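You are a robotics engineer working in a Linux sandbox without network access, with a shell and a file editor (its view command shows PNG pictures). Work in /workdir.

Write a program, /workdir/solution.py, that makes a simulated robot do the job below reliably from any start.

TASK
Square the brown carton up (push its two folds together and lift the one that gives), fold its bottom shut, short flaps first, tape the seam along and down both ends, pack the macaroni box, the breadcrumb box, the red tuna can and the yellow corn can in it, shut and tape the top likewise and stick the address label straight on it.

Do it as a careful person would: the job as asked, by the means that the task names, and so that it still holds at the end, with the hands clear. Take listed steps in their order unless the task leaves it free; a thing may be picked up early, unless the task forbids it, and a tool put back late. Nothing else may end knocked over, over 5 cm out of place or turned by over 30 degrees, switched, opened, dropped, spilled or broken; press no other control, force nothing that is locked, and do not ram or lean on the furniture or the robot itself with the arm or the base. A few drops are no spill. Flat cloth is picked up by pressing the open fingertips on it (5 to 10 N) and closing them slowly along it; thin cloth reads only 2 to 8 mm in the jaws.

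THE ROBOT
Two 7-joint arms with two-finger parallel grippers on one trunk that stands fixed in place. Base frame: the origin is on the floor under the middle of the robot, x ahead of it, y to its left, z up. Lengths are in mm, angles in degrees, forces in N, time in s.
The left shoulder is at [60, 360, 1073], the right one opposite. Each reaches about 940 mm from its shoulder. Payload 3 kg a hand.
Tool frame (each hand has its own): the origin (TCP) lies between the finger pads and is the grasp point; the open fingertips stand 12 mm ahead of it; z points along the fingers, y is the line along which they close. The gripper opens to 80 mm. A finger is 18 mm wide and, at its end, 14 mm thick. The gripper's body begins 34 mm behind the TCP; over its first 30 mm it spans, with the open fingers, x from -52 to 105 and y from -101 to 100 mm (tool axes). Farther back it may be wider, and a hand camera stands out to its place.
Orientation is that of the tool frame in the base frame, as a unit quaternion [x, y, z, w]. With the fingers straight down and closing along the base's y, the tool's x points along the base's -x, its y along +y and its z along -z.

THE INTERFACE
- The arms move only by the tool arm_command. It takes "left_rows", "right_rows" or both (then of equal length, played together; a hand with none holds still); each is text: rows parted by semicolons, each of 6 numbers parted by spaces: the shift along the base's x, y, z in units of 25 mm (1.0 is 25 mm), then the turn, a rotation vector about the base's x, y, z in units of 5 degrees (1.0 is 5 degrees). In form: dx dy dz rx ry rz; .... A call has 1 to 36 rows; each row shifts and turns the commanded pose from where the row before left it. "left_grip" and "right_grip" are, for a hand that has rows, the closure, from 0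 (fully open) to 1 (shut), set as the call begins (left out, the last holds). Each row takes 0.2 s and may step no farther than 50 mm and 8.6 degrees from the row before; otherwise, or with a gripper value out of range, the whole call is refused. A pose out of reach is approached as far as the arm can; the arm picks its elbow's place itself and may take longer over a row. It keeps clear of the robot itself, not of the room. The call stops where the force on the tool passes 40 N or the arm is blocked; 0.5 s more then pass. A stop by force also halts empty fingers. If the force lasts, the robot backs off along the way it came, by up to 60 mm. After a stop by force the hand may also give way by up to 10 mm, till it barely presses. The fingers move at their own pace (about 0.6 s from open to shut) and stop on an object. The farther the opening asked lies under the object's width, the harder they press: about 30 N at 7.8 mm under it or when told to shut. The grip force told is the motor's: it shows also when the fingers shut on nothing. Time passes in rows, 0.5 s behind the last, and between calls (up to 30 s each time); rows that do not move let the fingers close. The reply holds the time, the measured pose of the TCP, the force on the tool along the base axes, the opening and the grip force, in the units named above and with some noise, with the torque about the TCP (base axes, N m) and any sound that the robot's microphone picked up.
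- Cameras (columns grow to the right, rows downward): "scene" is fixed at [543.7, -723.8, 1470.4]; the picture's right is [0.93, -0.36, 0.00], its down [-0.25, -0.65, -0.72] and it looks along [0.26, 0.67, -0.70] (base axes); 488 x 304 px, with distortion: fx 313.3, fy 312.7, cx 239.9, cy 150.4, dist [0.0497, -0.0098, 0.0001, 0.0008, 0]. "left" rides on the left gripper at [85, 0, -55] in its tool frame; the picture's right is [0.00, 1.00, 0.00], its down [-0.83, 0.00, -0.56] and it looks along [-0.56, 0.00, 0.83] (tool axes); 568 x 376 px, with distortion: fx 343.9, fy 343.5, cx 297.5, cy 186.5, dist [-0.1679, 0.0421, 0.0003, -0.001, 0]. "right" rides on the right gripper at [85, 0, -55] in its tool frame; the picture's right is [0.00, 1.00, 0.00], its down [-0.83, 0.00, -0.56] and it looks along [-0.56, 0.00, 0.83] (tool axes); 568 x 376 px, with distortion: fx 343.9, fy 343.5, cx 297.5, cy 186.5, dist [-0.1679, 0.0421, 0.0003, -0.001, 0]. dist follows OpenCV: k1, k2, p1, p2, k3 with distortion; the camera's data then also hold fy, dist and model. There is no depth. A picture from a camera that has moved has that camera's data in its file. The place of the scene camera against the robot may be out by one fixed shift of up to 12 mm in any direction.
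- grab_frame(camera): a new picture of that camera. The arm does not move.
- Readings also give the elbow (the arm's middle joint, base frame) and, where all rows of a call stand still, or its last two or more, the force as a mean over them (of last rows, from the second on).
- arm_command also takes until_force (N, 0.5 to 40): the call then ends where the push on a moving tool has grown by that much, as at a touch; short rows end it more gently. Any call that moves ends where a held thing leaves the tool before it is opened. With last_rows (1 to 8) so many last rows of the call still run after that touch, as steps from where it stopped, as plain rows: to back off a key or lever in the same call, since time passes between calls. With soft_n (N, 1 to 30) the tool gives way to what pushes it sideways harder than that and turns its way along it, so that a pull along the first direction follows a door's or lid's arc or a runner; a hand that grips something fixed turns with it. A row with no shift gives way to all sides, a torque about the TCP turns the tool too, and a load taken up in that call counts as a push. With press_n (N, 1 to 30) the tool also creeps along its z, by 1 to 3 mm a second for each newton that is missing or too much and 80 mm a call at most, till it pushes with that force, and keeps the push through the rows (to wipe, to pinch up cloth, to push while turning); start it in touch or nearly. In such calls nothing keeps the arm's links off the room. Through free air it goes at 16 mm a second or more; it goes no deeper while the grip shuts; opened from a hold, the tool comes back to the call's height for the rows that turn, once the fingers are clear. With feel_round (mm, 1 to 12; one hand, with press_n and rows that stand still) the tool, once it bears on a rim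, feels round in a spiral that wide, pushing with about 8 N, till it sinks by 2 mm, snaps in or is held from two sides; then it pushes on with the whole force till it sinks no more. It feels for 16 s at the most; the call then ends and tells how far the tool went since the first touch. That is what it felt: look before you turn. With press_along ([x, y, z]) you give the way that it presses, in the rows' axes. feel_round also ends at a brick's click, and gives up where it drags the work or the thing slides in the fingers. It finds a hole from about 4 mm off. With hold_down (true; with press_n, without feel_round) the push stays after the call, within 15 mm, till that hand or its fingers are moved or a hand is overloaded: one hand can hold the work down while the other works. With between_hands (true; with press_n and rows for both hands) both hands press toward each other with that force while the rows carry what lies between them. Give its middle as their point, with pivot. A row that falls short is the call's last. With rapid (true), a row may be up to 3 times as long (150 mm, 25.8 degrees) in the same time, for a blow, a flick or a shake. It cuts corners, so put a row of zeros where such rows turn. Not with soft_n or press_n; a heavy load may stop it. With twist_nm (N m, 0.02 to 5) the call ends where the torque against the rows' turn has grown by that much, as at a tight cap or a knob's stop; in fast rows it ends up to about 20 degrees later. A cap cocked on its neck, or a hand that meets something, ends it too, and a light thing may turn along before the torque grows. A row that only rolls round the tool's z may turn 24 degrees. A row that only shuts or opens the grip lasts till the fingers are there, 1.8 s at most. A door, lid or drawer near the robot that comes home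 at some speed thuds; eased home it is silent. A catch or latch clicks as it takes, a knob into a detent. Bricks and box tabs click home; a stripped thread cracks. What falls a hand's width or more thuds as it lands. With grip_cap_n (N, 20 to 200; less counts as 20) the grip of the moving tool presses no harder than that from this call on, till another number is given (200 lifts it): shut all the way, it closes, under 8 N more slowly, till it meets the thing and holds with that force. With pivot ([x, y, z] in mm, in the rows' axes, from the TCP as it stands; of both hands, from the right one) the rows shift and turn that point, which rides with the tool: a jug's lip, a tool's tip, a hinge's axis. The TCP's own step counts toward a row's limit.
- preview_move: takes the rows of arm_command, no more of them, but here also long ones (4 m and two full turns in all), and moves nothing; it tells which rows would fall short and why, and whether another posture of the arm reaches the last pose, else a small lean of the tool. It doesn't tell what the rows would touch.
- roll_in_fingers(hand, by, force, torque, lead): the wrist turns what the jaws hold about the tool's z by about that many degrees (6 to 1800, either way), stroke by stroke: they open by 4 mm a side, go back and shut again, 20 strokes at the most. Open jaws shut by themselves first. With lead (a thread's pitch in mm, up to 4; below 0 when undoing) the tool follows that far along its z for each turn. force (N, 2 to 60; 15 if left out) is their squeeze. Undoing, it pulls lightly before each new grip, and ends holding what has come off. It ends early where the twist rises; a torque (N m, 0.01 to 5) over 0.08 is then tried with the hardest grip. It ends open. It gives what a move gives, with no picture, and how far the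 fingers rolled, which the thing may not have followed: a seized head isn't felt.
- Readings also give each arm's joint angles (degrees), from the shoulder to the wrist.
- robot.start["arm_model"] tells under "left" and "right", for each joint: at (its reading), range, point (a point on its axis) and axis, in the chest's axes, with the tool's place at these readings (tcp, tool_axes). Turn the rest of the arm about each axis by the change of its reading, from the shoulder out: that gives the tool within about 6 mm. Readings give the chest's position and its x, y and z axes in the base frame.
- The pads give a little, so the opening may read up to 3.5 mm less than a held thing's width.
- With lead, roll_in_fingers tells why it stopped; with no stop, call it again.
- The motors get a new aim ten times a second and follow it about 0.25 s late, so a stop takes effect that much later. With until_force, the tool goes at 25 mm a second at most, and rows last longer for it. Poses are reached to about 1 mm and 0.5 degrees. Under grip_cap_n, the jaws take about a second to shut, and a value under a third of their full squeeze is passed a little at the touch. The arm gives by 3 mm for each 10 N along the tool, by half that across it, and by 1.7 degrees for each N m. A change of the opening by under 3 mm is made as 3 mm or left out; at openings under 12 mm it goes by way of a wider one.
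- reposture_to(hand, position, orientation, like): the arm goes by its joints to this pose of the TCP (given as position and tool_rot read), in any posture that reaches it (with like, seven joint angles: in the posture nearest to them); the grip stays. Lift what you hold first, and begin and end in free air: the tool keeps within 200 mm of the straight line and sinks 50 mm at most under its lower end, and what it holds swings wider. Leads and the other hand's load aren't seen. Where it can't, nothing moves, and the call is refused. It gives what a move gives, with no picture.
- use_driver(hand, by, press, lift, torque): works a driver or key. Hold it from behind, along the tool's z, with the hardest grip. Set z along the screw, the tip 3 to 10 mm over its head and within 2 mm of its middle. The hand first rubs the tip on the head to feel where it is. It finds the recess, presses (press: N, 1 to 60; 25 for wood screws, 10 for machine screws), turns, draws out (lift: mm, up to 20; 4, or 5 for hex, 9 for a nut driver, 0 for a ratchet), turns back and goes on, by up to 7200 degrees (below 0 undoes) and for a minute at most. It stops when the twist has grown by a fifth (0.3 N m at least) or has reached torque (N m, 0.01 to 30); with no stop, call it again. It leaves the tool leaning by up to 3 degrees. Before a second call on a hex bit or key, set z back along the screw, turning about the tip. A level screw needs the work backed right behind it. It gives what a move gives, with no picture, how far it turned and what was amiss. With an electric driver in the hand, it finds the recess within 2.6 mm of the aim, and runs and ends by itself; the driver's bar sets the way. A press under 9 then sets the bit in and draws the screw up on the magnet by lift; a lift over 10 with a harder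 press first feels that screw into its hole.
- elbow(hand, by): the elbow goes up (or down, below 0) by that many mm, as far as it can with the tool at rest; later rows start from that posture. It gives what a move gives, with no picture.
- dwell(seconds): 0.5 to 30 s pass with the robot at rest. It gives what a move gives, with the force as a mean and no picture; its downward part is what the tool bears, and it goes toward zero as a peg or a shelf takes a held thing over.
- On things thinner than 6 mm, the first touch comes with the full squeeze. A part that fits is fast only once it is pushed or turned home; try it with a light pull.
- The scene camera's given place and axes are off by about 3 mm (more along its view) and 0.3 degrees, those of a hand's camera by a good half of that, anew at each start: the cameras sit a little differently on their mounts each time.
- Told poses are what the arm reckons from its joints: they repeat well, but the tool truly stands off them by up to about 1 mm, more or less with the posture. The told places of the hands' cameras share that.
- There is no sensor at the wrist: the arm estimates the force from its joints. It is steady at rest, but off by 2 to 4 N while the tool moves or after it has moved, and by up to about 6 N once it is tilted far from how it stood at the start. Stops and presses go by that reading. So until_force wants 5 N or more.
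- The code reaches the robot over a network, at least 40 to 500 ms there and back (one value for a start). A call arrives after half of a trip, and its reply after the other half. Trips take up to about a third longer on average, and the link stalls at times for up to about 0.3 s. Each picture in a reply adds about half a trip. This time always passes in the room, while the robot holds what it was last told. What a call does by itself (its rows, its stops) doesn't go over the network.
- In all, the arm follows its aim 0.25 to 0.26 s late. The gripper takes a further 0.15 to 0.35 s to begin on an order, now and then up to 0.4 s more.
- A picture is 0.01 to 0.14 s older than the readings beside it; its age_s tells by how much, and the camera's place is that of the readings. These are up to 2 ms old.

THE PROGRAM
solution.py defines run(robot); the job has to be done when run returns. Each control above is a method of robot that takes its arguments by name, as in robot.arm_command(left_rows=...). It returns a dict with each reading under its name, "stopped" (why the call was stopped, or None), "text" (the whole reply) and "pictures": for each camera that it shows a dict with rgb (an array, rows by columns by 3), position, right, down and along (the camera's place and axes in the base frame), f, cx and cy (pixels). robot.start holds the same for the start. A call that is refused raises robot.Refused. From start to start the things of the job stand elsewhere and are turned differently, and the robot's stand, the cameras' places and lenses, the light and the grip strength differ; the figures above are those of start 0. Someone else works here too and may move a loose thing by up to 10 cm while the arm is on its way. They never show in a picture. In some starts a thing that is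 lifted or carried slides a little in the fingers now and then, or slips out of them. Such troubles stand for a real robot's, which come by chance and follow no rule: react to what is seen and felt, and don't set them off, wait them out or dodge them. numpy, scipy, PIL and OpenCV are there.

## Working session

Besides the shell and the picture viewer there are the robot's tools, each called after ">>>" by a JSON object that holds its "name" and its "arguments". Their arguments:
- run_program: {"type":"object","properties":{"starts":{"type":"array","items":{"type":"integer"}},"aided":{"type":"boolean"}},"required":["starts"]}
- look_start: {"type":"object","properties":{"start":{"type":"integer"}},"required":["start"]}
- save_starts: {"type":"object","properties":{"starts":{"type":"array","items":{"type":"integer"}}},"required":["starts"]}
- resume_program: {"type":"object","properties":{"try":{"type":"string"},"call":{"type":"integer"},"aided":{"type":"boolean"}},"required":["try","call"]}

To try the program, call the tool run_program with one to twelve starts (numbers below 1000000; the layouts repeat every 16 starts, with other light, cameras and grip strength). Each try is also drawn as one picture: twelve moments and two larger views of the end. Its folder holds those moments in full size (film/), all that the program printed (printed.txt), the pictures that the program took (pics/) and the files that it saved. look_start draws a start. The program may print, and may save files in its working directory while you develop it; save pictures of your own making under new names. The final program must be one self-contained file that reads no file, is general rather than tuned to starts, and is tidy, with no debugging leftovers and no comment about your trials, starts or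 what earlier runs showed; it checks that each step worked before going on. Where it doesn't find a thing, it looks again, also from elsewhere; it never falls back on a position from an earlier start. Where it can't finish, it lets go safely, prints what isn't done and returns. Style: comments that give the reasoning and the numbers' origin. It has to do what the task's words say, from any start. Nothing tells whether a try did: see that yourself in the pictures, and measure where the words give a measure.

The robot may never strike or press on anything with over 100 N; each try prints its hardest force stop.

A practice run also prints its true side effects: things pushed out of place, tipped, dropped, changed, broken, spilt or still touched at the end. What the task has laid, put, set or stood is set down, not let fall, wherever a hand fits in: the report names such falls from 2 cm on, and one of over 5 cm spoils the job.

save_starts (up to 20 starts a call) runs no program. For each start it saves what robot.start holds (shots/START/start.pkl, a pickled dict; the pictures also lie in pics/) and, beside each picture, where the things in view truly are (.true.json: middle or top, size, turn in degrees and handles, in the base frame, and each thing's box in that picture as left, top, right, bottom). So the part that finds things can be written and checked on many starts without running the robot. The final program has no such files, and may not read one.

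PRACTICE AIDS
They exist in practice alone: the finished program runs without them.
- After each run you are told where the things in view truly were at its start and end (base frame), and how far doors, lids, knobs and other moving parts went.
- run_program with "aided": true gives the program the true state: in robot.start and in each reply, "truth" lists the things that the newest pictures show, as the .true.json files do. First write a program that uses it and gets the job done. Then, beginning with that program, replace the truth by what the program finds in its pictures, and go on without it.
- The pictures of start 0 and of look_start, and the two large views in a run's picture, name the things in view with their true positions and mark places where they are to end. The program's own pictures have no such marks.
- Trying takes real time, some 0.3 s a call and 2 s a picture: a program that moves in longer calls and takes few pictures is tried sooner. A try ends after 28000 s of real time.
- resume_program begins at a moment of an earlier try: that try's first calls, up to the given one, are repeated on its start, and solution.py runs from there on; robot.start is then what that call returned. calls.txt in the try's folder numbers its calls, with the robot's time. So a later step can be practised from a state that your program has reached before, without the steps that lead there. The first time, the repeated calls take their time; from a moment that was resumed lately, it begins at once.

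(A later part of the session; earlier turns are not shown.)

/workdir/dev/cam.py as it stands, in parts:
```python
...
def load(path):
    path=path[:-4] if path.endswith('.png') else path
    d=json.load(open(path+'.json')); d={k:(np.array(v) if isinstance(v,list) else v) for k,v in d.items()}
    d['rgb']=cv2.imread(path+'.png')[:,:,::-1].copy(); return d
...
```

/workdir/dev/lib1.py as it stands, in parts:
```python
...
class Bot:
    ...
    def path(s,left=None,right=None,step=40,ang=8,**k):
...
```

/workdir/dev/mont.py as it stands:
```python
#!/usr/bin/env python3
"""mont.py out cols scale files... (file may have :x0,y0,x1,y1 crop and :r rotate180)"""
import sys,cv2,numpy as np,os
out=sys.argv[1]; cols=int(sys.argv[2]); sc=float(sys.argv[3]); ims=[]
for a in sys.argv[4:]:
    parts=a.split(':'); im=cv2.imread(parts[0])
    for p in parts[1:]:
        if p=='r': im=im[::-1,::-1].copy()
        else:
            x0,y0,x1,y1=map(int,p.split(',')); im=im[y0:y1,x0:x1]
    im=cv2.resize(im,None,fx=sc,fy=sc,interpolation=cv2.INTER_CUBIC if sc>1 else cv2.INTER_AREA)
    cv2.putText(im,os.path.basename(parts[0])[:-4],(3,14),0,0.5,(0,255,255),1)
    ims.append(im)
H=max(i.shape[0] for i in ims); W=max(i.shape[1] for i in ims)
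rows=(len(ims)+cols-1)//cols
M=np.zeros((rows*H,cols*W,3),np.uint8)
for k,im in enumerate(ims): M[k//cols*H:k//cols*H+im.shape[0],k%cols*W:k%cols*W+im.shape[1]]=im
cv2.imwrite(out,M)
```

```bash
cd /workdir; W=170 dev/s 093_start122 | sed -n 255,353p; ls runs/093_start122/pics | head -80; cat runs/093_start122/printed.txt | head -20
```

```text
STEP 6 tape the bottom
#152 t377 r look_at_c:942 e1.9/0 674 -382 1188 F -0 -1 -0 g79 
#153 pic right
SEE carton [ 667 -178 927. ] y0 [88 90. 82 86 2.4] q0.94/0.97/173 ERR [ 0 -0 0. ] 0.3
#154 t381 r close_in:912 e0.5/0 713 -567 878 F -1 1 -1 g79 
#155 pic right
SEE gun [ 659 -579. 779. ] y10 [35.2] q0.99/1.00/191 ERR [1 0. 0. ] 0.3
#156 t383 r take_gun:1501 e1.3/0 715 -569 819 F -0 -0 0 g60 
#157 t386 r take_gun:1502 e1.3/0 714 -570 779 F -1 1 1 g60 
#158 t388 r take_gun:1502 e0.9/0 715 -569 779 F 0 0 -0 g22 
#159 t389 r take_gun:1503 e1.0/0 715 -569 813 F -1 -0 -4 g22 
#160 t391 r gun_to_ca:1586 e0.7/0 714 -529 813 F -0 -1 -4 g21 
#161 t396 r gun_to_ca:1587 e1.1/0 830 -177 1154 F 0 0 -5 g21 
#162 t397 l tape:1467 e9.8/0 595 -174 942 F 0 1 19 g61 
#163 t398 r roll:1608 e0.8/0 828 -177 1067 F -1 -0 -3 g21 
#164 t401 r roll:1608 e3.5/2 809 -178 1068 F 6 -0 -3 g24 heard: rip
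#165 t406 r roll:1608 e3.7/0 740 -178 1125 F -1 1 6 g21 heard: rip, rip, rip
#166 t409 l run_gun:1621 e1.4/0 657 -116 958 F -1 -0 -1 g79 heard: rip
#167 t411 l run_gun:1623 e9.4/0 659 -116 940 F -4 1 19 g79 
#168 t417 r roll:1608 e1.1/0 459 -180 1089 F -1 -0 1 g22 heard: rip, rip, rip
#169 t424 r roll:1608 e2.4/1 374 -179 946 F -4 0 -5 g22 
#170 t428 r roll:1608 e1.9/0 431 -179 1209 F -0 1 -4 g21 heard: snap
#171 t436 r gun_to_ho:1590 e0.8/0 714 -529 814 F -1 0 -4 g21 
#172 t438 r gun_to_ho:1591 e0.6/0 714 -568 804 F -1 0 -4 g21 
#173 t440 r gun_to_ho:1591 e0.4/0 714 -569 779 F -1 1 -4 g21 
#174 t442 r gun_to_ho:1591 e1.0/0 713 -569 778 F -0 0 1 g60 
#175 t445 r gun_to_ho:1593 e1.3/0 714 -570 928 F -0 -0 -1 g60 
#176 t448 l tape:1477 e2.2/0 658 -40 1023 F -1 -2 -2 g79 
#177 t454 l look_at_c:942 e2.3/0 532 -33 1186 F 0 1 0 g79 
#177 t454 r look_at_c:942 e1.3/0 532 -324 1187 F -2 0 -1 g79 
#178 t455 r look_at_c:945 e0.9/0 531 -324 1187 F -0 0 -1 g79 
#179 t457 r reposture_to 532 -324 1187 F -1 0 0 g79 
#180 pic left
#181 pic right
SEE carton [ 669 -174 927. ] y-1 [83 86 80 90 2. ] q0.97/0.99/416 ERR [-1 0 0. ] -0.4
#182 t463 r travel_al:966 e0.4/0 829 -178 983 F 0 0 -1 g79 
#182 t463 l travel_al:966 e0.9/0 520 165 1099 F -0 1 -1 g79 
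#183 pic right
#184 t470 r tape:1482 e1.7/0 451 -171 1029 F 0 -0 -2 g79 
#185 pic right
#186 t478 l shut_agai:1440 e1.5/0 624 -104 990 F -0 -1 -2 g79 
#186 t478 r shut_agai:1440 e1.5/0 737 -240 987 F -0 0 -0 g0 
#187 t482 r shut_agai:1441 e3.3/0 739 -208 943 F -4 1 7 g0 
#188 t485 l hold_shut:1453 e1.3/0 596 -151 1012 F -0 0 0 g61 
#189 t488 l hold_shut:1454 e9.8/0 596 -170 942 F -0 1 17 g61 
#190 t491 r hold_shut:1455 e1.0/0 735 -301 1020 F -1 0 -0 g0 
#191 t497 r look_at_c:942 e1.6/0 678 -380 1187 F -1 0 0 g79 
#192 pic right
SEE carton [ 671 -174 927. ] y-0 [75 90. 82 83 2.9] q0.94/0.99/180 ERR [0 0 0. ] 0.6
#193 t502 r close_in:912 e2.0/0 714 -570 880 F -2 0 -0 g79 
#194 pic right
SEE gun [ 661 -578 779. ] y10 [35.2] q0.98/1.00/190 ERR [1 0 0. ] 0.2
#195 t503 r take_gun:1501 e1.3/0 716 -567 818 F -1 0 1 g60 
#196 t506 r take_gun:1502 e1.1/0 717 -568 780 F -1 -0 2 g60 
#197 t508 r take_gun:1502 e0.3/0 716 -568 778 F -0 0 2 g21 
#198 t509 r take_gun:1503 e1.4/0 716 -567 813 F -0 2 -4 g21 
#199 t510 r gun_to_ca:1586 e0.8/0 716 -529 813 F -2 1 -4 g21 
#200 t515 r gun_to_ca:1587 e2.1/0 833 -174 1153 F -1 1 -5 g21 
#201 t516 l tape:1467 e9.8/0 596 -170 942 F 0 0 17 g61 
#202 t518 r roll:1608 e0.9/0 832 -176 1066 F -0 -0 -5 g21 
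#203 t520 r roll:1608 e2.5/2 812 -176 1068 F 7 0 -5 g24 heard: rip
#204 t526 r roll:1608 e4.2/0 743 -175 1126 F 0 0 5 g21 heard: rip, rip, rip
#205 t529 l run_gun:1621 e0.5/0 661 -111 959 F -1 -2 -0 g79 
#206 t531 l run_gun:1623 e9.2/0 662 -111 941 F -3 1 18 g79 
#207 t537 r roll:1608 e2.0/1 463 -173 1090 F -1 2 1 g22 heard: rip, rip, rip, rip, rip
#208 t544 r roll:1608 e3.8/1 377 -173 946 F -7 1 -3 g23 heard: rip, rip
#209 t549 r roll:1608 e2.3/0 434 -173 1209 F -1 1 -5 g21 heard: snap
#210 t557 r gun_to_ho:1590 e2.4/0 712 -530 815 F -1 -0 0 g0 heard: thud | stopped in row 35 (right hand): the held thing left the tool; the commanded pose is now the meas
#211 t560 r from_abov:899 e0.5/0 589 -379 1130 F -1 1 -0 g79 
#212 pic right
SEE fallen NOT one picture does not show how high the tape gun lies
#213 t563 r from_abov:899 e0.8/0 499 -519 1129 F -1 0 0 g79 
#214 pic right
SEE fallen [ 664 -593 784. ] y21 p1 r-0 
#215 t567 r close_in:912 e0.8/0 717 -573 878 F -1 0 -0 g79 
#216 pic right
SEE gun [ 666 -596 779. ] y22 [36.] q0.96/1.00/194 ERR [0 0 0. ] 0.6
#217 t569 r take_gun:1501 e0.9/0 718 -575 819 F 0 0 -0 g60 
#218 t571 r take_gun:1502 e1.0/0 718 -574 780 F -0 -0 0 g60 
#219 t573 r take_gun:1502 e1.0/0 717 -574 779 F -0 1 1 g21 
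#220 t574 r take_gun:1503 e0.5/0 717 -574 814 F -1 0 -5 g21 
#221 t578 r gun_to_ho:1590 e1.8/0 713 -529 815 F -1 -0 -3 g21 
#222 t579 r gun_to_ho:1591 e1.3/0 714 -568 802 F -1 0 -4 g21 
#223 t581 r gun_to_ho:1591 e1.2/0 714 -568 780 F -2 1 -1 g21 
#224 t582 r gun_to_ho:1591 e0.8/0 714 -569 779 F -1 0 1 g60 
#225 t584 r gun_to_ho:1593 e1.0/0 713 -568 928 F -0 -0 -2 g60 
#226 t586 l tape:1477 e0.8/0 661 -37 1024 F 0 -2 -1 g79 
#227 t592 l look_at_c:942 e1.2/0 536 -28 1187 F 0 1 -0 g79 
#227 t592 r look_at_c:942 e0.2/0 536 -319 1188 F -1 2 -1 g79 
#228 pic left
#229 pic right
SEE carton [ 670 -175 927. ] y-0 [84. 86 81. 91 2.1] q0.96/0.99/421 ERR [-0 0 0. ] -0.6
#230 t598 r travel_al:966 e0.3/0 831 -177 983 F 0 1 0 g79 
#230 t598 l travel_al:966 e0.9/0 519 164 1099 F -0 0 -0 g79 
#231 pic right
#232 t604 r tape:1482 e1.1/0 454 -174 1028 F -1 1 -0 g79 
#233 pic right
MARK s7 call 233 real 907
STEP 7 stand it upright
000_left.json
000_left.png
000_right.json
000_right.png
000_scene.json
000_scene.png
002_left.json
002_left.png
003_right.json
003_right.png
006_left.json
006_left.png
019_left.json
019_left.png
020_right.json
020_right.png
022_left.json
022_left.png
035_left.json
035_left.png
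037_right.json
037_right.png
039_right.json
039_right.png
047_left.json
047_left.png
048_right.json
048_right.png
051_right.json
051_right.png
060_left.json
060_left.png
061_right.json
061_right.png
064_right.json
064_right.png
077_left.json
077_left.png
078_right.json
078_right.png
081_right.json
081_right.png
088_right.json
088_right.png
092_right.json
092_right.png
104_left.json
104_left.png
105_right.json
105_right.png
132_left.json
132_left.png
133_right.json
133_right.png
143_left.json
143_left.png
144_right.json
144_right.png
152_left.json
152_left.png
153_right.json
153_right.png
162_left.json
162_left.png
163_right.json
163_right.png
171_left.json
171_left.png
172_right.json
172_right.png
188_right.json
188_right.png
191_right.json
191_right.png
219_left.json
219_left.png
220_right.json
220_right.png
222_right.json
222_right.png
The right hand has lost what it held.
The right hand has lost what it held.
```

```bash
cd /workdir; cat > /tmp/near.py <<'E'
import glob,json,os
def meta(f): return json.load(open(f[:-4]+'.json'))
d='/workdir/runs/093_start122'
for f in sorted(glob.glob(d+'/pics/*_right.png')):
    m=meta(f)
    if abs(m['along'][2])<0.75: print(os.path.basename(f),[round(v) for v in m['position']],[round(v,2) for v in m['along']])
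E
python3 /tmp/near.py; sed -n '/def tape(/,/def take_gun/p' src/j_job.py
```

```text
224_right.png [352, -172, 1049] [0.82, 0.01, -0.57]
277_right.png [355, -175, 1048] [0.82, 0.01, -0.57]
449_right.png [359, -175, 977] [0.82, 0.0, -0.57]
    def tape(self):
        """Tape the seam that the left hand holds shut, and again if the strip doesn't show all along."""
        hands, self.gun_home = self.hands, None
        for _ in range(3):
            # Seen square-on, the two ends show best where they are.
            self.check_carton(90, 90, [R], sides=(90, 75, 45))
            holding = hands.aim[L]
            self.carry_gun(self.gun_to_carton)
            hands.move(L, holding)          # any stop on the way has ended its push
            self.gun = None
            with suppress(Stopped, Slipped):
                self.run_gun()
            try:
                self.carry_gun(self.gun_to_home)
            except Trouble as trouble:
                if R in hands.holds:
                    raise
                print('The tape gun fell and was not put back: %s.' % trouble)
            hands.move(L, shifted(hands.aim[L], 85 * Z), from_side(self.carton, L, -10, 130, 85, 22), step=20)
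            with suppress(NotSeen):
                views = self.check_carton(90, 90)
                self.travel_alone(R, self.carton.tip((LENGTH / 2 + 55, 0, 45), 0, 20))
                views.append(self.look(R))
                hands.travel({R: self.view(R, self.carton.point(-LENGTH / 2, 0, -20), 0, 55, 250)}, self.safe_height())
                if shows_tape(views + [self.look(R)], self.carton):
                    return
            self.shut_again()
        raise Trouble('the tape would not go on')

    def carry_gun(self, way):
        """Carry the gun by way(), and take it up again from wherever it lies if it slips."""
        for _ in range(4):
            with suppress(Slipped):
                if R in self.hands.holds or self.take_gun():
                    return way()
            self.gun = None
        raise Trouble('could not keep hold of the tape gun')

    def take_gun(self):
```

```bash
cd /workdir; ls runs/093_start122/pics/*.png | sed -n 38,70p | xargs -n1 basename | tr '\n' ' '; P=runs/093_start122/pics; python3 dev/mont.py /tmp/m.png 2 1.0 $P/224_right.png $P/277_right.png $P/222_right.png $P/275_right.png
```

```text
219_left.png 220_right.png 222_right.png 224_right.png 232_right.png 234_right.png 254_right.png 256_right.png 259_right.png 271_left.png 272_right.png 275_right.png 277_right.png 294_left.png 295_right.png 305_left.png 306_right.png 308_left.png 309_right.png 311_right.png 329_right.png 331_left.png 332_right.png 334_right.png 347_right.png 349_left.png 350_right.png 352_left.png 366_left.png 368_left.png 369_right.png 371_left.png 384_left.png 
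```

View /tmp/m.png

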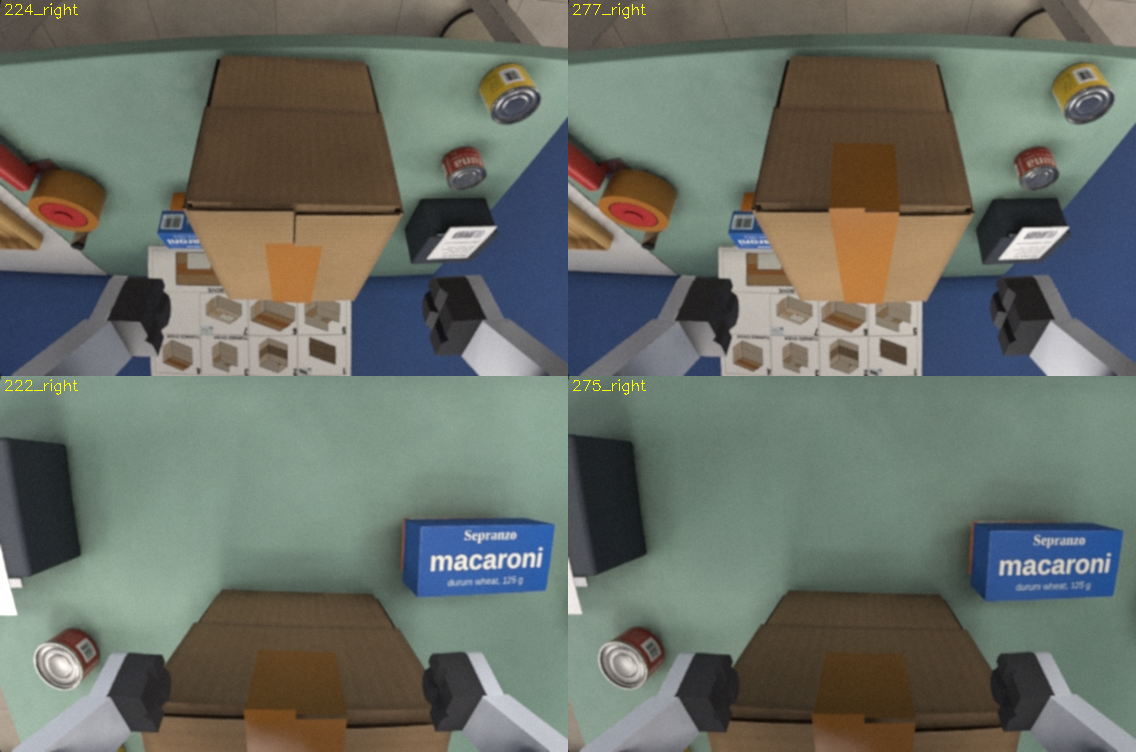

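```bash
cd /workdir; cat dev/final; dev/final; python3 -m py_compile solution.py && wc -l solution.py; grep -n "open(\|import \|truth\|pickle\|imwrite\|print(" solution.py; cp solution.py /tmp/final_v2.py
```

```text
#!/usr/bin/env python3
"""final: build the final solution.py"""
import glob
s=open('/workdir/src/doc.txt').read()+'\n\n'.join(open(f).read() for f in sorted(glob.glob('/workdir/src/[a-z]_*.py')))
compile(s,'solution.py','exec'); open('/workdir/solution.py','w').write(s)
print(len(s.split('\n')),'lines, longest',max(map(len,s.split('\n'))))
1848 lines, longest 125
1847 solution.py
9:from contextlib import contextmanager, suppress
10:from itertools import chain, islice, product
12:import cv2
13:import numpy as np
14:from scipy.spatial.transform import Rotation
225:                    print('The %s hand has lost what it held.' % empty[0])
1484:                print('The tape gun fell and was not put back: %s.' % trouble)
1844:            print('Could not %s: %s.' % (name, trouble))
1845:            print('Not done: %s.' % '; '.join(name for name, _ in steps[done:]))
1847:    print('The carton is packed, taped and labelled.')
```

>>> {"name": "run_program", "arguments": {"starts": [300,301,302,303,304,305,306,307,308,309,310,311]}}

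```text
start 300: the program ran to its end; ended at 963 s after 370 calls; force stops 0; side effects: none; picture: runs/094_start300/film.png
truly, at the start (base frame, mm): brown carton middle [709.0, -301.0, 752.0], turned -71.0 degrees; macaroni box middle [929.0, -192.0, 770.0], turned -105.0 degrees; brown carton inside top [667.0, -316.0, 828.0], turned -71.0 degrees; breadcrumb box middle [927.0, -381.0, 767.0], turned -129.0 degrees; red tuna can middle [639.0, -111.0, 769.0], turned 110.0 degrees; yellow corn can middle [671.0, 27.0, 771.0], turned -119.0 degrees; address label middle [875.0, -5.0, 825.0], turned -88.0 degrees; brown carton left bottom flap middle [618.0, -296.0, 758.0], turned to 0.0 degrees (shut 90.0, open 0.0); brown carton front bottom flap middle [625.0, -331.0, 752.0], turned to 0.0 degrees (shut 90.0, open 0.0); brown carton back bottom flap middle [675.0, -472.0, 761.0], turned to 0.0 degrees (shut 90.0, open 0.0); brown carton left wall middle [698.0, -268.0, 758.0], turned to 2.0 degrees (shut 90.0, open 0.0); brown carton back wall middle [759.0, -443.0, 761.0], turned to 178.0 degrees (shut 90.0, open 0.0); brown carton left top flap middle [778.0, -240.0, 758.0], turned to 0.0 degrees (shut 90.0, open 0.0); brown carton front top flap middle [793.0, -272.0, 752.0], turned to 0.0 degrees (shut 90.0, open 0.0); brown carton back top flap middle [843.0, -414.0, 761.0], turned to 0.0 degrees (shut 90.0, open 0.0)
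truly, at the end (base frame, mm): brown carton middle [675.0, -251.0, 802.0], turned 179.0 degrees; address label middle [670.0, -142.0, 855.0], turned -90.0 degrees; brown carton right top flap middle [599.0, -172.0, 849.0], turned to 89.9 degrees (shut 90.0, open 0.0); brown carton back top flap middle [671.0, -135.0, 853.0], turned to 90.2 degrees (shut 90.0, open 0.0); brown carton front top flap middle [675.0, -213.0, 853.0], turned to 90.2 degrees (shut 90.0, open 0.0); brown carton right wall middle [561.0, -173.0, 802.0], turned to 88.0 degrees (shut 90.0, open 0.0); brown carton back wall middle [671.0, -97.0, 802.0], turned to 92.0 degrees (shut 90.0, open 0.0); brown carton left top flap middle [747.0, -176.0, 849.0], turned to 89.9 degrees (shut 90.0, open 0.0); brown carton left wall middle [785.0, -175.0, 802.0], turned to 88.0 degrees (shut 90.0, open 0.0)
truly, parts that move: brown carton left bottom flap turns from 90 (shut) to 0 (open) degrees: 0 at the start, 0 to 126.3 on the way, 89.7 at the end; brown carton front bottom flap turns from 90 (shut) to 0 (open) degrees: 0 at the start, -63.6 to 90.3 on the way, 90 at the end; brown carton back bottom flap turns from 90 (shut) to 0 (open) degrees: 0 at the start, -63.1 to 90.3 on the way, 90 at the end; brown carton left wall turns from 90 (shut) to 0 (open) degrees: 2 at the start, 2 to 135 on the way, 88 at the end; brown carton back wall turns from 90 (shut) to 0 (open) degrees: 178 at the start, 45 to 178 on the way, 92 at the end; brown carton left top flap turns from 90 (shut) to 0 (open) degrees: 0 at the start, 0 to 111.9 on the way, 89.9 at the end; brown carton front top flap turns from 90 (shut) to 0 (open) degrees: 0 at the start, -81.6 to 90.3 on the way, 90.2 at the end; brown carton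 back top flap turns from 90 (shut) to 0 (open) degrees: 0 at the start, -82.4 to 90.3 on the way, 90.2 at the end
The right hand has lost what it held.
The carton is packed, taped and labelled.

start 301: the program ran to its end; ended at 904 s after 372 calls; force stops 0; side effects: none; picture: runs/094_start301/film.png
truly, at the start (base frame, mm): brown carton middle [732.0, -185.0, 752.0], turned -95.0 degrees; macaroni box middle [910.0, -82.0, 770.0], turned 84.0 degrees; brown carton inside top [687.0, -181.0, 828.0], turned -95.0 degrees; breadcrumb box middle [894.0, -229.0, 767.0], turned 75.0 degrees; red tuna can middle [650.0, 51.0, 769.0], turned 90.0 degrees; yellow corn can middle [742.0, -2.0, 771.0], turned 24.0 degrees; address label middle [902.0, 76.0, 825.0], turned -109.0 degrees; brown carton back bottom flap middle [629.0, -326.0, 761.0], turned to 0.0 degrees (shut 90.0, open 0.0); brown carton right bottom flap middle [630.0, -362.0, 754.0], turned to -0.0 degrees (shut 90.0, open 0.0); brown carton back wall middle [718.0, -335.0, 761.0], turned to 178.0 degrees (shut 90.0, open 0.0); brown carton right wall middle [715.0, -370.0, 754.0], turned to 2.0 degrees (shut 90.0, open 0.0); brown carton front bottom flap middle [643.0, -177.0, 752.0], turned to 0.0 degrees (shut 90.0, open 0.0); brown carton left bottom flap middle [651.0, -142.0, 758.0], turned to 0.0 degrees (shut 90.0, open 0.0); brown carton back top flap middle [806.0, -343.0, 761.0], turned to 0.0 degrees (shut 90.0, open 0.0); brown carton left wall middle [735.0, -150.0, 758.0], turned to 2.0 degrees (shut 90.0, open 0.0); red tape gun middle [742.0, -518.0, 779.0], turned 9.0 degrees
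truly, at the end (base frame, mm): brown carton middle [676.0, -251.0, 802.0], turned 178.0 degrees; address label middle [675.0, -139.0, 855.0], turned -92.0 degrees; brown carton right top flap middle [602.0, -170.0, 849.0], turned to 89.9 degrees (shut 90.0, open 0.0); brown carton back top flap middle [674.0, -135.0, 853.0], turned to 90.2 degrees (shut 90.0, open 0.0); brown carton front top flap middle [678.0, -213.0, 853.0], turned to 90.2 degrees (shut 90.0, open 0.0); brown carton right wall middle [564.0, -170.0, 802.0], turned to 87.5 degrees (shut 90.0, open 0.0); brown carton back wall middle [675.0, -97.0, 802.0], turned to 92.5 degrees (shut 90.0, open 0.0); brown carton left top flap middle [749.0, -178.0, 849.0], turned to 89.9 degrees (shut 90.0, open 0.0); brown carton left wall middle [787.0, -177.0, 802.0], turned to 87.5 degrees (shut 90.0, open 0.0)
truly, parts that move: brown carton back bottom flap turns from 90 (shut) to 0 (open) degrees: 0 at the start, -62.7 to 90.3 on the way, 90 at the end; brown carton right bottom flap turns from 90 (shut) to 0 (open) degrees: -0 at the start, -0.4 to 126.7 on the way, 89.7 at the end; brown carton back wall turns from 90 (shut) to 0 (open) degrees: 178 at the start, 45 to 178 on the way, 92.5 at the end; brown carton right wall turns from 90 (shut) to 0 (open) degrees: 2 at the start, 2 to 135 on the way, 87.5 at the end; brown carton front bottom flap turns from 90 (shut) to 0 (open) degrees: 0 at the start, -63.8 to 90.3 on the way, 90 at the end; brown carton left bottom flap turns from 90 (shut) to 0 (open) degrees: 0 at the start, 0 to 127 on the way, 89.7 at the end; brown carton back top flap turns from 90 (shut) to 0 (open) degrees: 0 at the start, -81.9 to 90.3 on the way, 90.2 at the end; brown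 carton left wall turns from 90 (shut) to 0 (open) degrees: 2 at the start, 2 to 135 on the way, 87.5 at the end
The carton is packed, taped and labelled.

start 302: the program ran to its end; ended at 916 s after 355 calls; force stops 0; side effects: none; picture: runs/094_start302/film.png
truly, at the start (base frame, mm): brown carton middle [723.0, -225.0, 752.0], turned -90.0 degrees; macaroni box middle [900.0, -194.0, 770.0], turned 89.0 degrees; brown carton inside top [678.0, -225.0, 828.0], turned -90.0 degrees; breadcrumb box middle [900.0, -381.0, 767.0], turned 116.0 degrees; red tuna can middle [606.0, 68.0, 769.0], turned 83.0 degrees; yellow corn can middle [596.0, -59.0, 771.0], turned -109.0 degrees; address label middle [848.0, 45.0, 825.0], turned -90.0 degrees; brown carton back bottom flap middle [634.0, -375.0, 761.0], turned to 0.0 degrees (shut 90.0, open 0.0); brown carton back wall middle [723.0, -375.0, 761.0], turned to 178.0 degrees (shut 90.0, open 0.0); brown carton left bottom flap middle [638.0, -190.0, 758.0], turned to 0.0 degrees (shut 90.0, open 0.0); red tape gun middle [747.0, -596.0, 779.0], turned 10.0 degrees; brown carton front bottom flap middle [634.0, -225.0, 752.0], turned to 0.0 degrees (shut 90.0, open 0.0); brown carton back top flap middle [812.0, -375.0, 761.0], turned to 0.0 degrees (shut 90.0, open 0.0); brown carton left wall middle [723.0, -190.0, 758.0], turned to 2.0 degrees (shut 90.0, open 0.0)
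truly, at the end (base frame, mm): brown carton middle [677.0, -250.0, 802.0], turned 179.0 degrees; address label middle [677.0, -138.0, 855.0], turned -91.0 degrees; brown carton right top flap middle [602.0, -170.0, 849.0], turned to 89.9 degrees (shut 90.0, open 0.0); brown carton back top flap middle [673.0, -135.0, 853.0], turned to 90.2 degrees (shut 90.0, open 0.0); brown carton front top flap middle [678.0, -212.0, 853.0], turned to 90.2 degrees (shut 90.0, open 0.0); brown carton right wall middle [564.0, -171.0, 802.0], turned to 87.5 degrees (shut 90.0, open 0.0); brown carton back wall middle [674.0, -97.0, 802.0], turned to 92.5 degrees (shut 90.0, open 0.0); brown carton left top flap middle [749.0, -177.0, 849.0], turned to 89.9 degrees (shut 90.0, open 0.0); brown carton left wall middle [787.0, -176.0, 802.0], turned to 87.5 degrees (shut 90.0, open 0.0)
truly, parts that move: brown carton back bottom flap turns from 90 (shut) to 0 (open) degrees: 0 at the start, -62.8 to 90.3 on the way, 90 at the end; brown carton back wall turns from 90 (shut) to 0 (open) degrees: 178 at the start, 45 to 178 on the way, 92.5 at the end; brown carton left bottom flap turns from 90 (shut) to 0 (open) degrees: 0 at the start, 0 to 124.3 on the way, 89.7 at the end; brown carton front bottom flap turns from 90 (shut) to 0 (open) degrees: 0 at the start, -63.3 to 90.3 on the way, 90 at the end; brown carton back top flap turns from 90 (shut) to 0 (open) degrees: 0 at the start, -82.5 to 90.3 on the way, 90.2 at the end; brown carton left wall turns from 90 (shut) to 0 (open) degrees: 2 at the start, 2 to 135 on the way, 87.5 at the end; brown carton left top flap turns from 90 (shut) to 0 (open) degrees: 0 at the start, 0 to 112.9 on the way, 89.9 at the end; brown carton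 front top flap turns from 90 (shut) to 0 (open) degrees: 0 at the start, -83.5 to 90.3 on the way, 90.2 at the end
The carton is packed, taped and labelled.

start 303: the program ran to its end; ended at 903 s after 354 calls; force stops 0; side effects: none; picture: runs/094_start303/film.png
truly, at the start (base frame, mm): brown carton middle [711.0, -248.0, 752.0], turned -105.0 degrees; macaroni box middle [895.0, -99.0, 770.0], turned -86.0 degrees; brown carton inside top [668.0, -237.0, 828.0], turned -105.0 degrees; breadcrumb box middle [905.0, -251.0, 767.0], turned -78.0 degrees; red tuna can middle [766.0, -46.0, 769.0], turned 28.0 degrees; yellow corn can middle [737.0, 47.0, 771.0], turned 3.0 degrees; address label middle [878.0, 40.0, 825.0], turned -83.0 degrees; brown carton back bottom flap middle [587.0, -370.0, 761.0], turned to 0.0 degrees (shut 90.0, open 0.0); brown carton front bottom flap middle [625.0, -225.0, 752.0], turned to 0.0 degrees (shut 90.0, open 0.0); brown carton right bottom flap middle [582.0, -405.0, 754.0], turned to -0.0 degrees (shut 90.0, open 0.0); brown carton left bottom flap middle [638.0, -193.0, 758.0], turned to 0.0 degrees (shut 90.0, open 0.0); brown carton back wall middle [673.0, -393.0, 761.0], turned to 178.0 degrees (shut 90.0, open 0.0); brown carton left wall middle [720.0, -214.0, 758.0], turned to 2.0 degrees (shut 90.0, open 0.0); brown carton back top flap middle [759.0, -416.0, 761.0], turned to 0.0 degrees (shut 90.0, open 0.0); brown carton front top flap middle [797.0, -271.0, 752.0], turned to 0.0 degrees (shut 90.0, open 0.0); brown carton left top flap middle [802.0, -236.0, 758.0], turned to 0.0 degrees (shut 90.0, open 0.0)
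truly, at the end (base frame, mm): brown carton middle [670.0, -252.0, 802.0], turned 179.0 degrees; address label middle [669.0, -142.0, 855.0], turned -91.0 degrees; brown carton right top flap middle [595.0, -172.0, 849.0], turned to 89.9 degrees (shut 90.0, open 0.0); brown carton back top flap middle [666.0, -136.0, 853.0], turned to 90.2 degrees (shut 90.0, open 0.0); brown carton front top flap middle [671.0, -213.0, 853.0], turned to 90.2 degrees (shut 90.0, open 0.0); brown carton right wall middle [556.0, -173.0, 802.0], turned to 87.7 degrees (shut 90.0, open 0.0); brown carton back wall middle [667.0, -98.0, 802.0], turned to 92.3 degrees (shut 90.0, open 0.0); brown carton left top flap middle [742.0, -177.0, 849.0], turned to 89.9 degrees (shut 90.0, open 0.0); brown carton left wall middle [780.0, -176.0, 802.0], turned to 87.7 degrees (shut 90.0, open 0.0)
truly, parts that move: brown carton back bottom flap turns from 90 (shut) to 0 (open) degrees: 0 at the start, -63.2 to 90.3 on the way, 90 at the end; brown carton front bottom flap turns from 90 (shut) to 0 (open) degrees: 0 at the start, -63.3 to 90.3 on the way, 90 at the end; brown carton right bottom flap turns from 90 (shut) to 0 (open) degrees: -0 at the start, -1.3 to 126.8 on the way, 89.7 at the end; brown carton left bottom flap turns from 90 (shut) to 0 (open) degrees: 0 at the start, 0 to 128 on the way, 89.7 at the end; brown carton back wall turns from 90 (shut) to 0 (open) degrees: 178 at the start, 45 to 178 on the way, 92.3 at the end; brown carton left wall turns from 90 (shut) to 0 (open) degrees: 2 at the start, 2 to 135 on the way, 87.7 at the end; brown carton back top flap turns from 90 (shut) to 0 (open) degrees: 0 at the start, -83.7 to 90.3 on the way, 90.2 at the end; brown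 carton front top flap turns from 90 (shut) to 0 (open) degrees: 0 at the start, -82 to 90.3 on the way, 90.2 at the end
The carton is packed, taped and labelled.

start 304: the program ran to its end; ended at 982 s after 355 calls; force stops 0; side effects: none; picture: runs/094_start304/film.png
truly, at the start (base frame, mm): brown carton middle [718.0, -132.0, 752.0], turned -92.0 degrees; macaroni box middle [911.0, -155.0, 770.0], turned 178.0 degrees; brown carton inside top [673.0, -130.0, 828.0], turned -92.0 degrees; breadcrumb box middle [900.0, -293.0, 767.0], turned -114.0 degrees; red tuna can middle [740.0, 151.0, 769.0], turned 91.0 degrees; yellow corn can middle [752.0, 65.0, 771.0], turned -135.0 degrees; address label middle [853.0, 63.0, 825.0], turned -94.0 degrees; brown carton back bottom flap middle [623.0, -278.0, 761.0], turned to 0.0 degrees (shut 90.0, open 0.0); brown carton back wall middle [711.0, -281.0, 761.0], turned to 178.0 degrees (shut 90.0, open 0.0); brown carton back top flap middle [800.0, -285.0, 761.0], turned to 0.0 degrees (shut 90.0, open 0.0); brown carton front bottom flap middle [629.0, -128.0, 752.0], turned to 0.0 degrees (shut 90.0, open 0.0); brown carton left bottom flap middle [634.0, -93.0, 758.0], turned to 0.0 degrees (shut 90.0, open 0.0); red tape gun middle [772.0, -467.0, 779.0], turned 15.0 degrees; brown carton left wall middle [719.0, -96.0, 758.0], turned to 2.0 degrees (shut 90.0, open 0.0); brown carton front top flap middle [807.0, -135.0, 752.0], turned to 0.0 degrees (shut 90.0, open 0.0); brown carton left top flap middle [804.0, -100.0, 758.0], turned to 0.0 degrees (shut 90.0, open 0.0)
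truly, at the end (base frame, mm): brown carton middle [670.0, -205.0, 802.0], turned 178.0 degrees; address label middle [669.0, -94.0, 855.0], turned -91.0 degrees; brown carton right top flap middle [596.0, -124.0, 849.0], turned to 89.9 degrees (shut 90.0, open 0.0); brown carton back top flap middle [668.0, -90.0, 853.0], turned to 90.2 degrees (shut 90.0, open 0.0); brown carton front top flap middle [671.0, -167.0, 853.0], turned to 90.2 degrees (shut 90.0, open 0.0); brown carton right wall middle [558.0, -124.0, 802.0], turned to 87.6 degrees (shut 90.0, open 0.0); brown carton back wall middle [669.0, -52.0, 802.0], turned to 92.4 degrees (shut 90.0, open 0.0); brown carton left top flap middle [743.0, -133.0, 849.0], turned to 89.9 degrees (shut 90.0, open 0.0); brown carton left wall middle [781.0, -133.0, 802.0], turned to 87.6 degrees (shut 90.0, open 0.0)
truly, parts that move: brown carton back bottom flap turns from 90 (shut) to 0 (open) degrees: 0 at the start, -63.2 to 90.3 on the way, 90 at the end; brown carton back wall turns from 90 (shut) to 0 (open) degrees: 178 at the start, 45 to 178 on the way, 92.4 at the end; brown carton back top flap turns from 90 (shut) to 0 (open) degrees: 0 at the start, -82 to 90.3 on the way, 90.2 at the end; brown carton front bottom flap turns from 90 (shut) to 0 (open) degrees: 0 at the start, -63.4 to 90.3 on the way, 90 at the end; brown carton left bottom flap turns from 90 (shut) to 0 (open) degrees: 0 at the start, 0 to 126.7 on the way, 89.7 at the end; brown carton left wall turns from 90 (shut) to 0 (open) degrees: 2 at the start, 2 to 135 on the way, 87.6 at the end; brown carton front top flap turns from 90 (shut) to 0 (open) degrees: 0 at the start, -83.6 to 90.3 on the way, 90.2 at the end; brown carton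 left top flap turns from 90 (shut) to 0 (open) degrees: 0 at the start, 0 to 116 on the way, 89.9 at the end
The carton is packed, taped and labelled.

start 305: the program ran to its end; ended at 882 s after 366 calls; force stops 0; side effects: none; picture: runs/094_start305/film.png
truly, at the start (base frame, mm): brown carton middle [723.0, -275.0, 752.0], turned -90.0 degrees; macaroni box middle [915.0, -227.0, 770.0], turned -168.0 degrees; brown carton inside top [678.0, -275.0, 828.0], turned -90.0 degrees; breadcrumb box middle [909.0, -411.0, 767.0], turned -99.0 degrees; red tuna can middle [589.0, -2.0, 769.0], turned 174.0 degrees; yellow corn can middle [741.0, -17.0, 771.0], turned 44.0 degrees; address label middle [848.0, -5.0, 825.0], turned -90.0 degrees; label feeder middle [874.0, -5.0, 787.0], turned -90.0 degrees; brown carton back bottom flap middle [634.0, -425.0, 761.0], turned to 0.0 degrees (shut 90.0, open 0.0); brown carton right bottom flap middle [638.0, -460.0, 754.0], turned to -0.0 degrees (shut 90.0, open 0.0); brown carton left bottom flap middle [638.0, -240.0, 758.0], turned to 0.0 degrees (shut 90.0, open 0.0); brown carton left wall middle [723.0, -240.0, 758.0], turned to 2.0 degrees (shut 90.0, open 0.0); brown carton front bottom flap middle [634.0, -275.0, 752.0], turned to 0.0 degrees (shut 90.0, open 0.0); brown carton left top flap middle [808.0, -240.0, 758.0], turned to 0.0 degrees (shut 90.0, open 0.0); brown carton back wall middle [723.0, -425.0, 761.0], turned to 178.0 degrees (shut 90.0, open 0.0); brown carton right wall middle [723.0, -460.0, 754.0], turned to 2.0 degrees (shut 90.0, open 0.0)
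truly, at the end (base frame, mm): brown carton middle [668.0, -251.0, 802.0], turned 178.0 degrees; address label middle [667.0, -140.0, 855.0], turned -92.0 degrees; brown carton right top flap middle [594.0, -170.0, 849.0], turned to 89.9 degrees (shut 90.0, open 0.0); brown carton back top flap middle [666.0, -135.0, 853.0], turned to 90.2 degrees (shut 90.0, open 0.0); brown carton front top flap middle [669.0, -213.0, 853.0], turned to 90.2 degrees (shut 90.0, open 0.0); brown carton right wall middle [556.0, -170.0, 802.0], turned to 88.0 degrees (shut 90.0, open 0.0); brown carton back wall middle [667.0, -97.0, 802.0], turned to 92.0 degrees (shut 90.0, open 0.0); brown carton left top flap middle [741.0, -177.0, 849.0], turned to 89.9 degrees (shut 90.0, open 0.0); brown carton left wall middle [779.0, -177.0, 802.0], turned to 88.0 degrees (shut 90.0, open 0.0)
truly, parts that move: brown carton back bottom flap turns from 90 (shut) to 0 (open) degrees: 0 at the start, -62.6 to 90.3 on the way, 90 at the end; brown carton right bottom flap turns from 90 (shut) to 0 (open) degrees: -0 at the start, -1.4 to 128.1 on the way, 89.7 at the end; brown carton left bottom flap turns from 90 (shut) to 0 (open) degrees: 0 at the start, 0 to 123.2 on the way, 89.7 at the end; brown carton left wall turns from 90 (shut) to 0 (open) degrees: 2 at the start, 2 to 135 on the way, 88 at the end; brown carton front bottom flap turns from 90 (shut) to 0 (open) degrees: 0 at the start, -63.6 to 90.3 on the way, 90 at the end; brown carton left top flap turns from 90 (shut) to 0 (open) degrees: 0 at the start, 0 to 119.2 on the way, 89.9 at the end; brown carton back wall turns from 90 (shut) to 0 (open) degrees: 178 at the start, 45 to 178 on the way, 92 at the end; brown carton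 right wall turns from 90 (shut) to 0 (open) degrees: 2 at the start, 2 to 135 on the way, 88 at the end
The carton is packed, taped and labelled.

start 306: the program ran to its end; ended at 879 s after 373 calls; force stops 0; side effects: none; picture: runs/094_start306/film.png
truly, at the start (base frame, mm): brown carton middle [688.0, -141.0, 752.0], turned -74.0 degrees; macaroni box middle [721.0, 25.0, 770.0], turned 3.0 degrees; brown carton inside top [646.0, -154.0, 828.0], turned -74.0 degrees; breadcrumb box middle [924.0, -220.0, 767.0], turned 150.0 degrees; red tuna can middle [631.0, 215.0, 769.0], turned 33.0 degrees; yellow corn can middle [762.0, 115.0, 771.0], turned -27.0 degrees; address label middle [879.0, 50.0, 825.0], turned -105.0 degrees; brown carton back bottom flap middle [646.0, -310.0, 761.0], turned to 0.0 degrees (shut 90.0, open 0.0); brown carton front bottom flap middle [603.0, -166.0, 752.0], turned to 0.0 degrees (shut 90.0, open 0.0); brown carton right bottom flap middle [659.0, -343.0, 754.0], turned to -0.0 degrees (shut 90.0, open 0.0); brown carton left bottom flap middle [597.0, -131.0, 758.0], turned to 0.0 degrees (shut 90.0, open 0.0); brown carton back wall middle [731.0, -285.0, 761.0], turned to 178.0 degrees (shut 90.0, open 0.0); brown carton right wall middle [741.0, -319.0, 754.0], turned to 2.0 degrees (shut 90.0, open 0.0); brown carton left wall middle [678.0, -107.0, 758.0], turned to 2.0 degrees (shut 90.0, open 0.0); brown carton back top flap middle [816.0, -260.0, 761.0], turned to 0.0 degrees (shut 90.0, open 0.0); brown carton front top flap middle [774.0, -116.0, 752.0], turned to 0.0 degrees (shut 90.0, open 0.0)
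truly, at the end (base frame, mm): brown carton middle [681.0, -214.0, 802.0], turned 179.0 degrees; address label middle [678.0, -103.0, 855.0], turned -91.0 degrees; brown carton right top flap middle [606.0, -134.0, 849.0], turned to 89.7 degrees (shut 90.0, open 0.0); brown carton back top flap middle [677.0, -99.0, 853.0], turned to 90.0 degrees (shut 90.0, open 0.0); brown carton front top flap middle [682.0, -176.0, 853.0], turned to 90.0 degrees (shut 90.0, open 0.0); brown carton right wall middle [568.0, -135.0, 802.0], turned to 87.5 degrees (shut 90.0, open 0.0); brown carton back wall middle [678.0, -60.0, 802.0], turned to 92.5 degrees (shut 90.0, open 0.0); brown carton left top flap middle [753.0, -140.0, 849.0], turned to 89.7 degrees (shut 90.0, open 0.0); brown carton left wall middle [792.0, -139.0, 802.0], turned to 87.5 degrees (shut 90.0, open 0.0)
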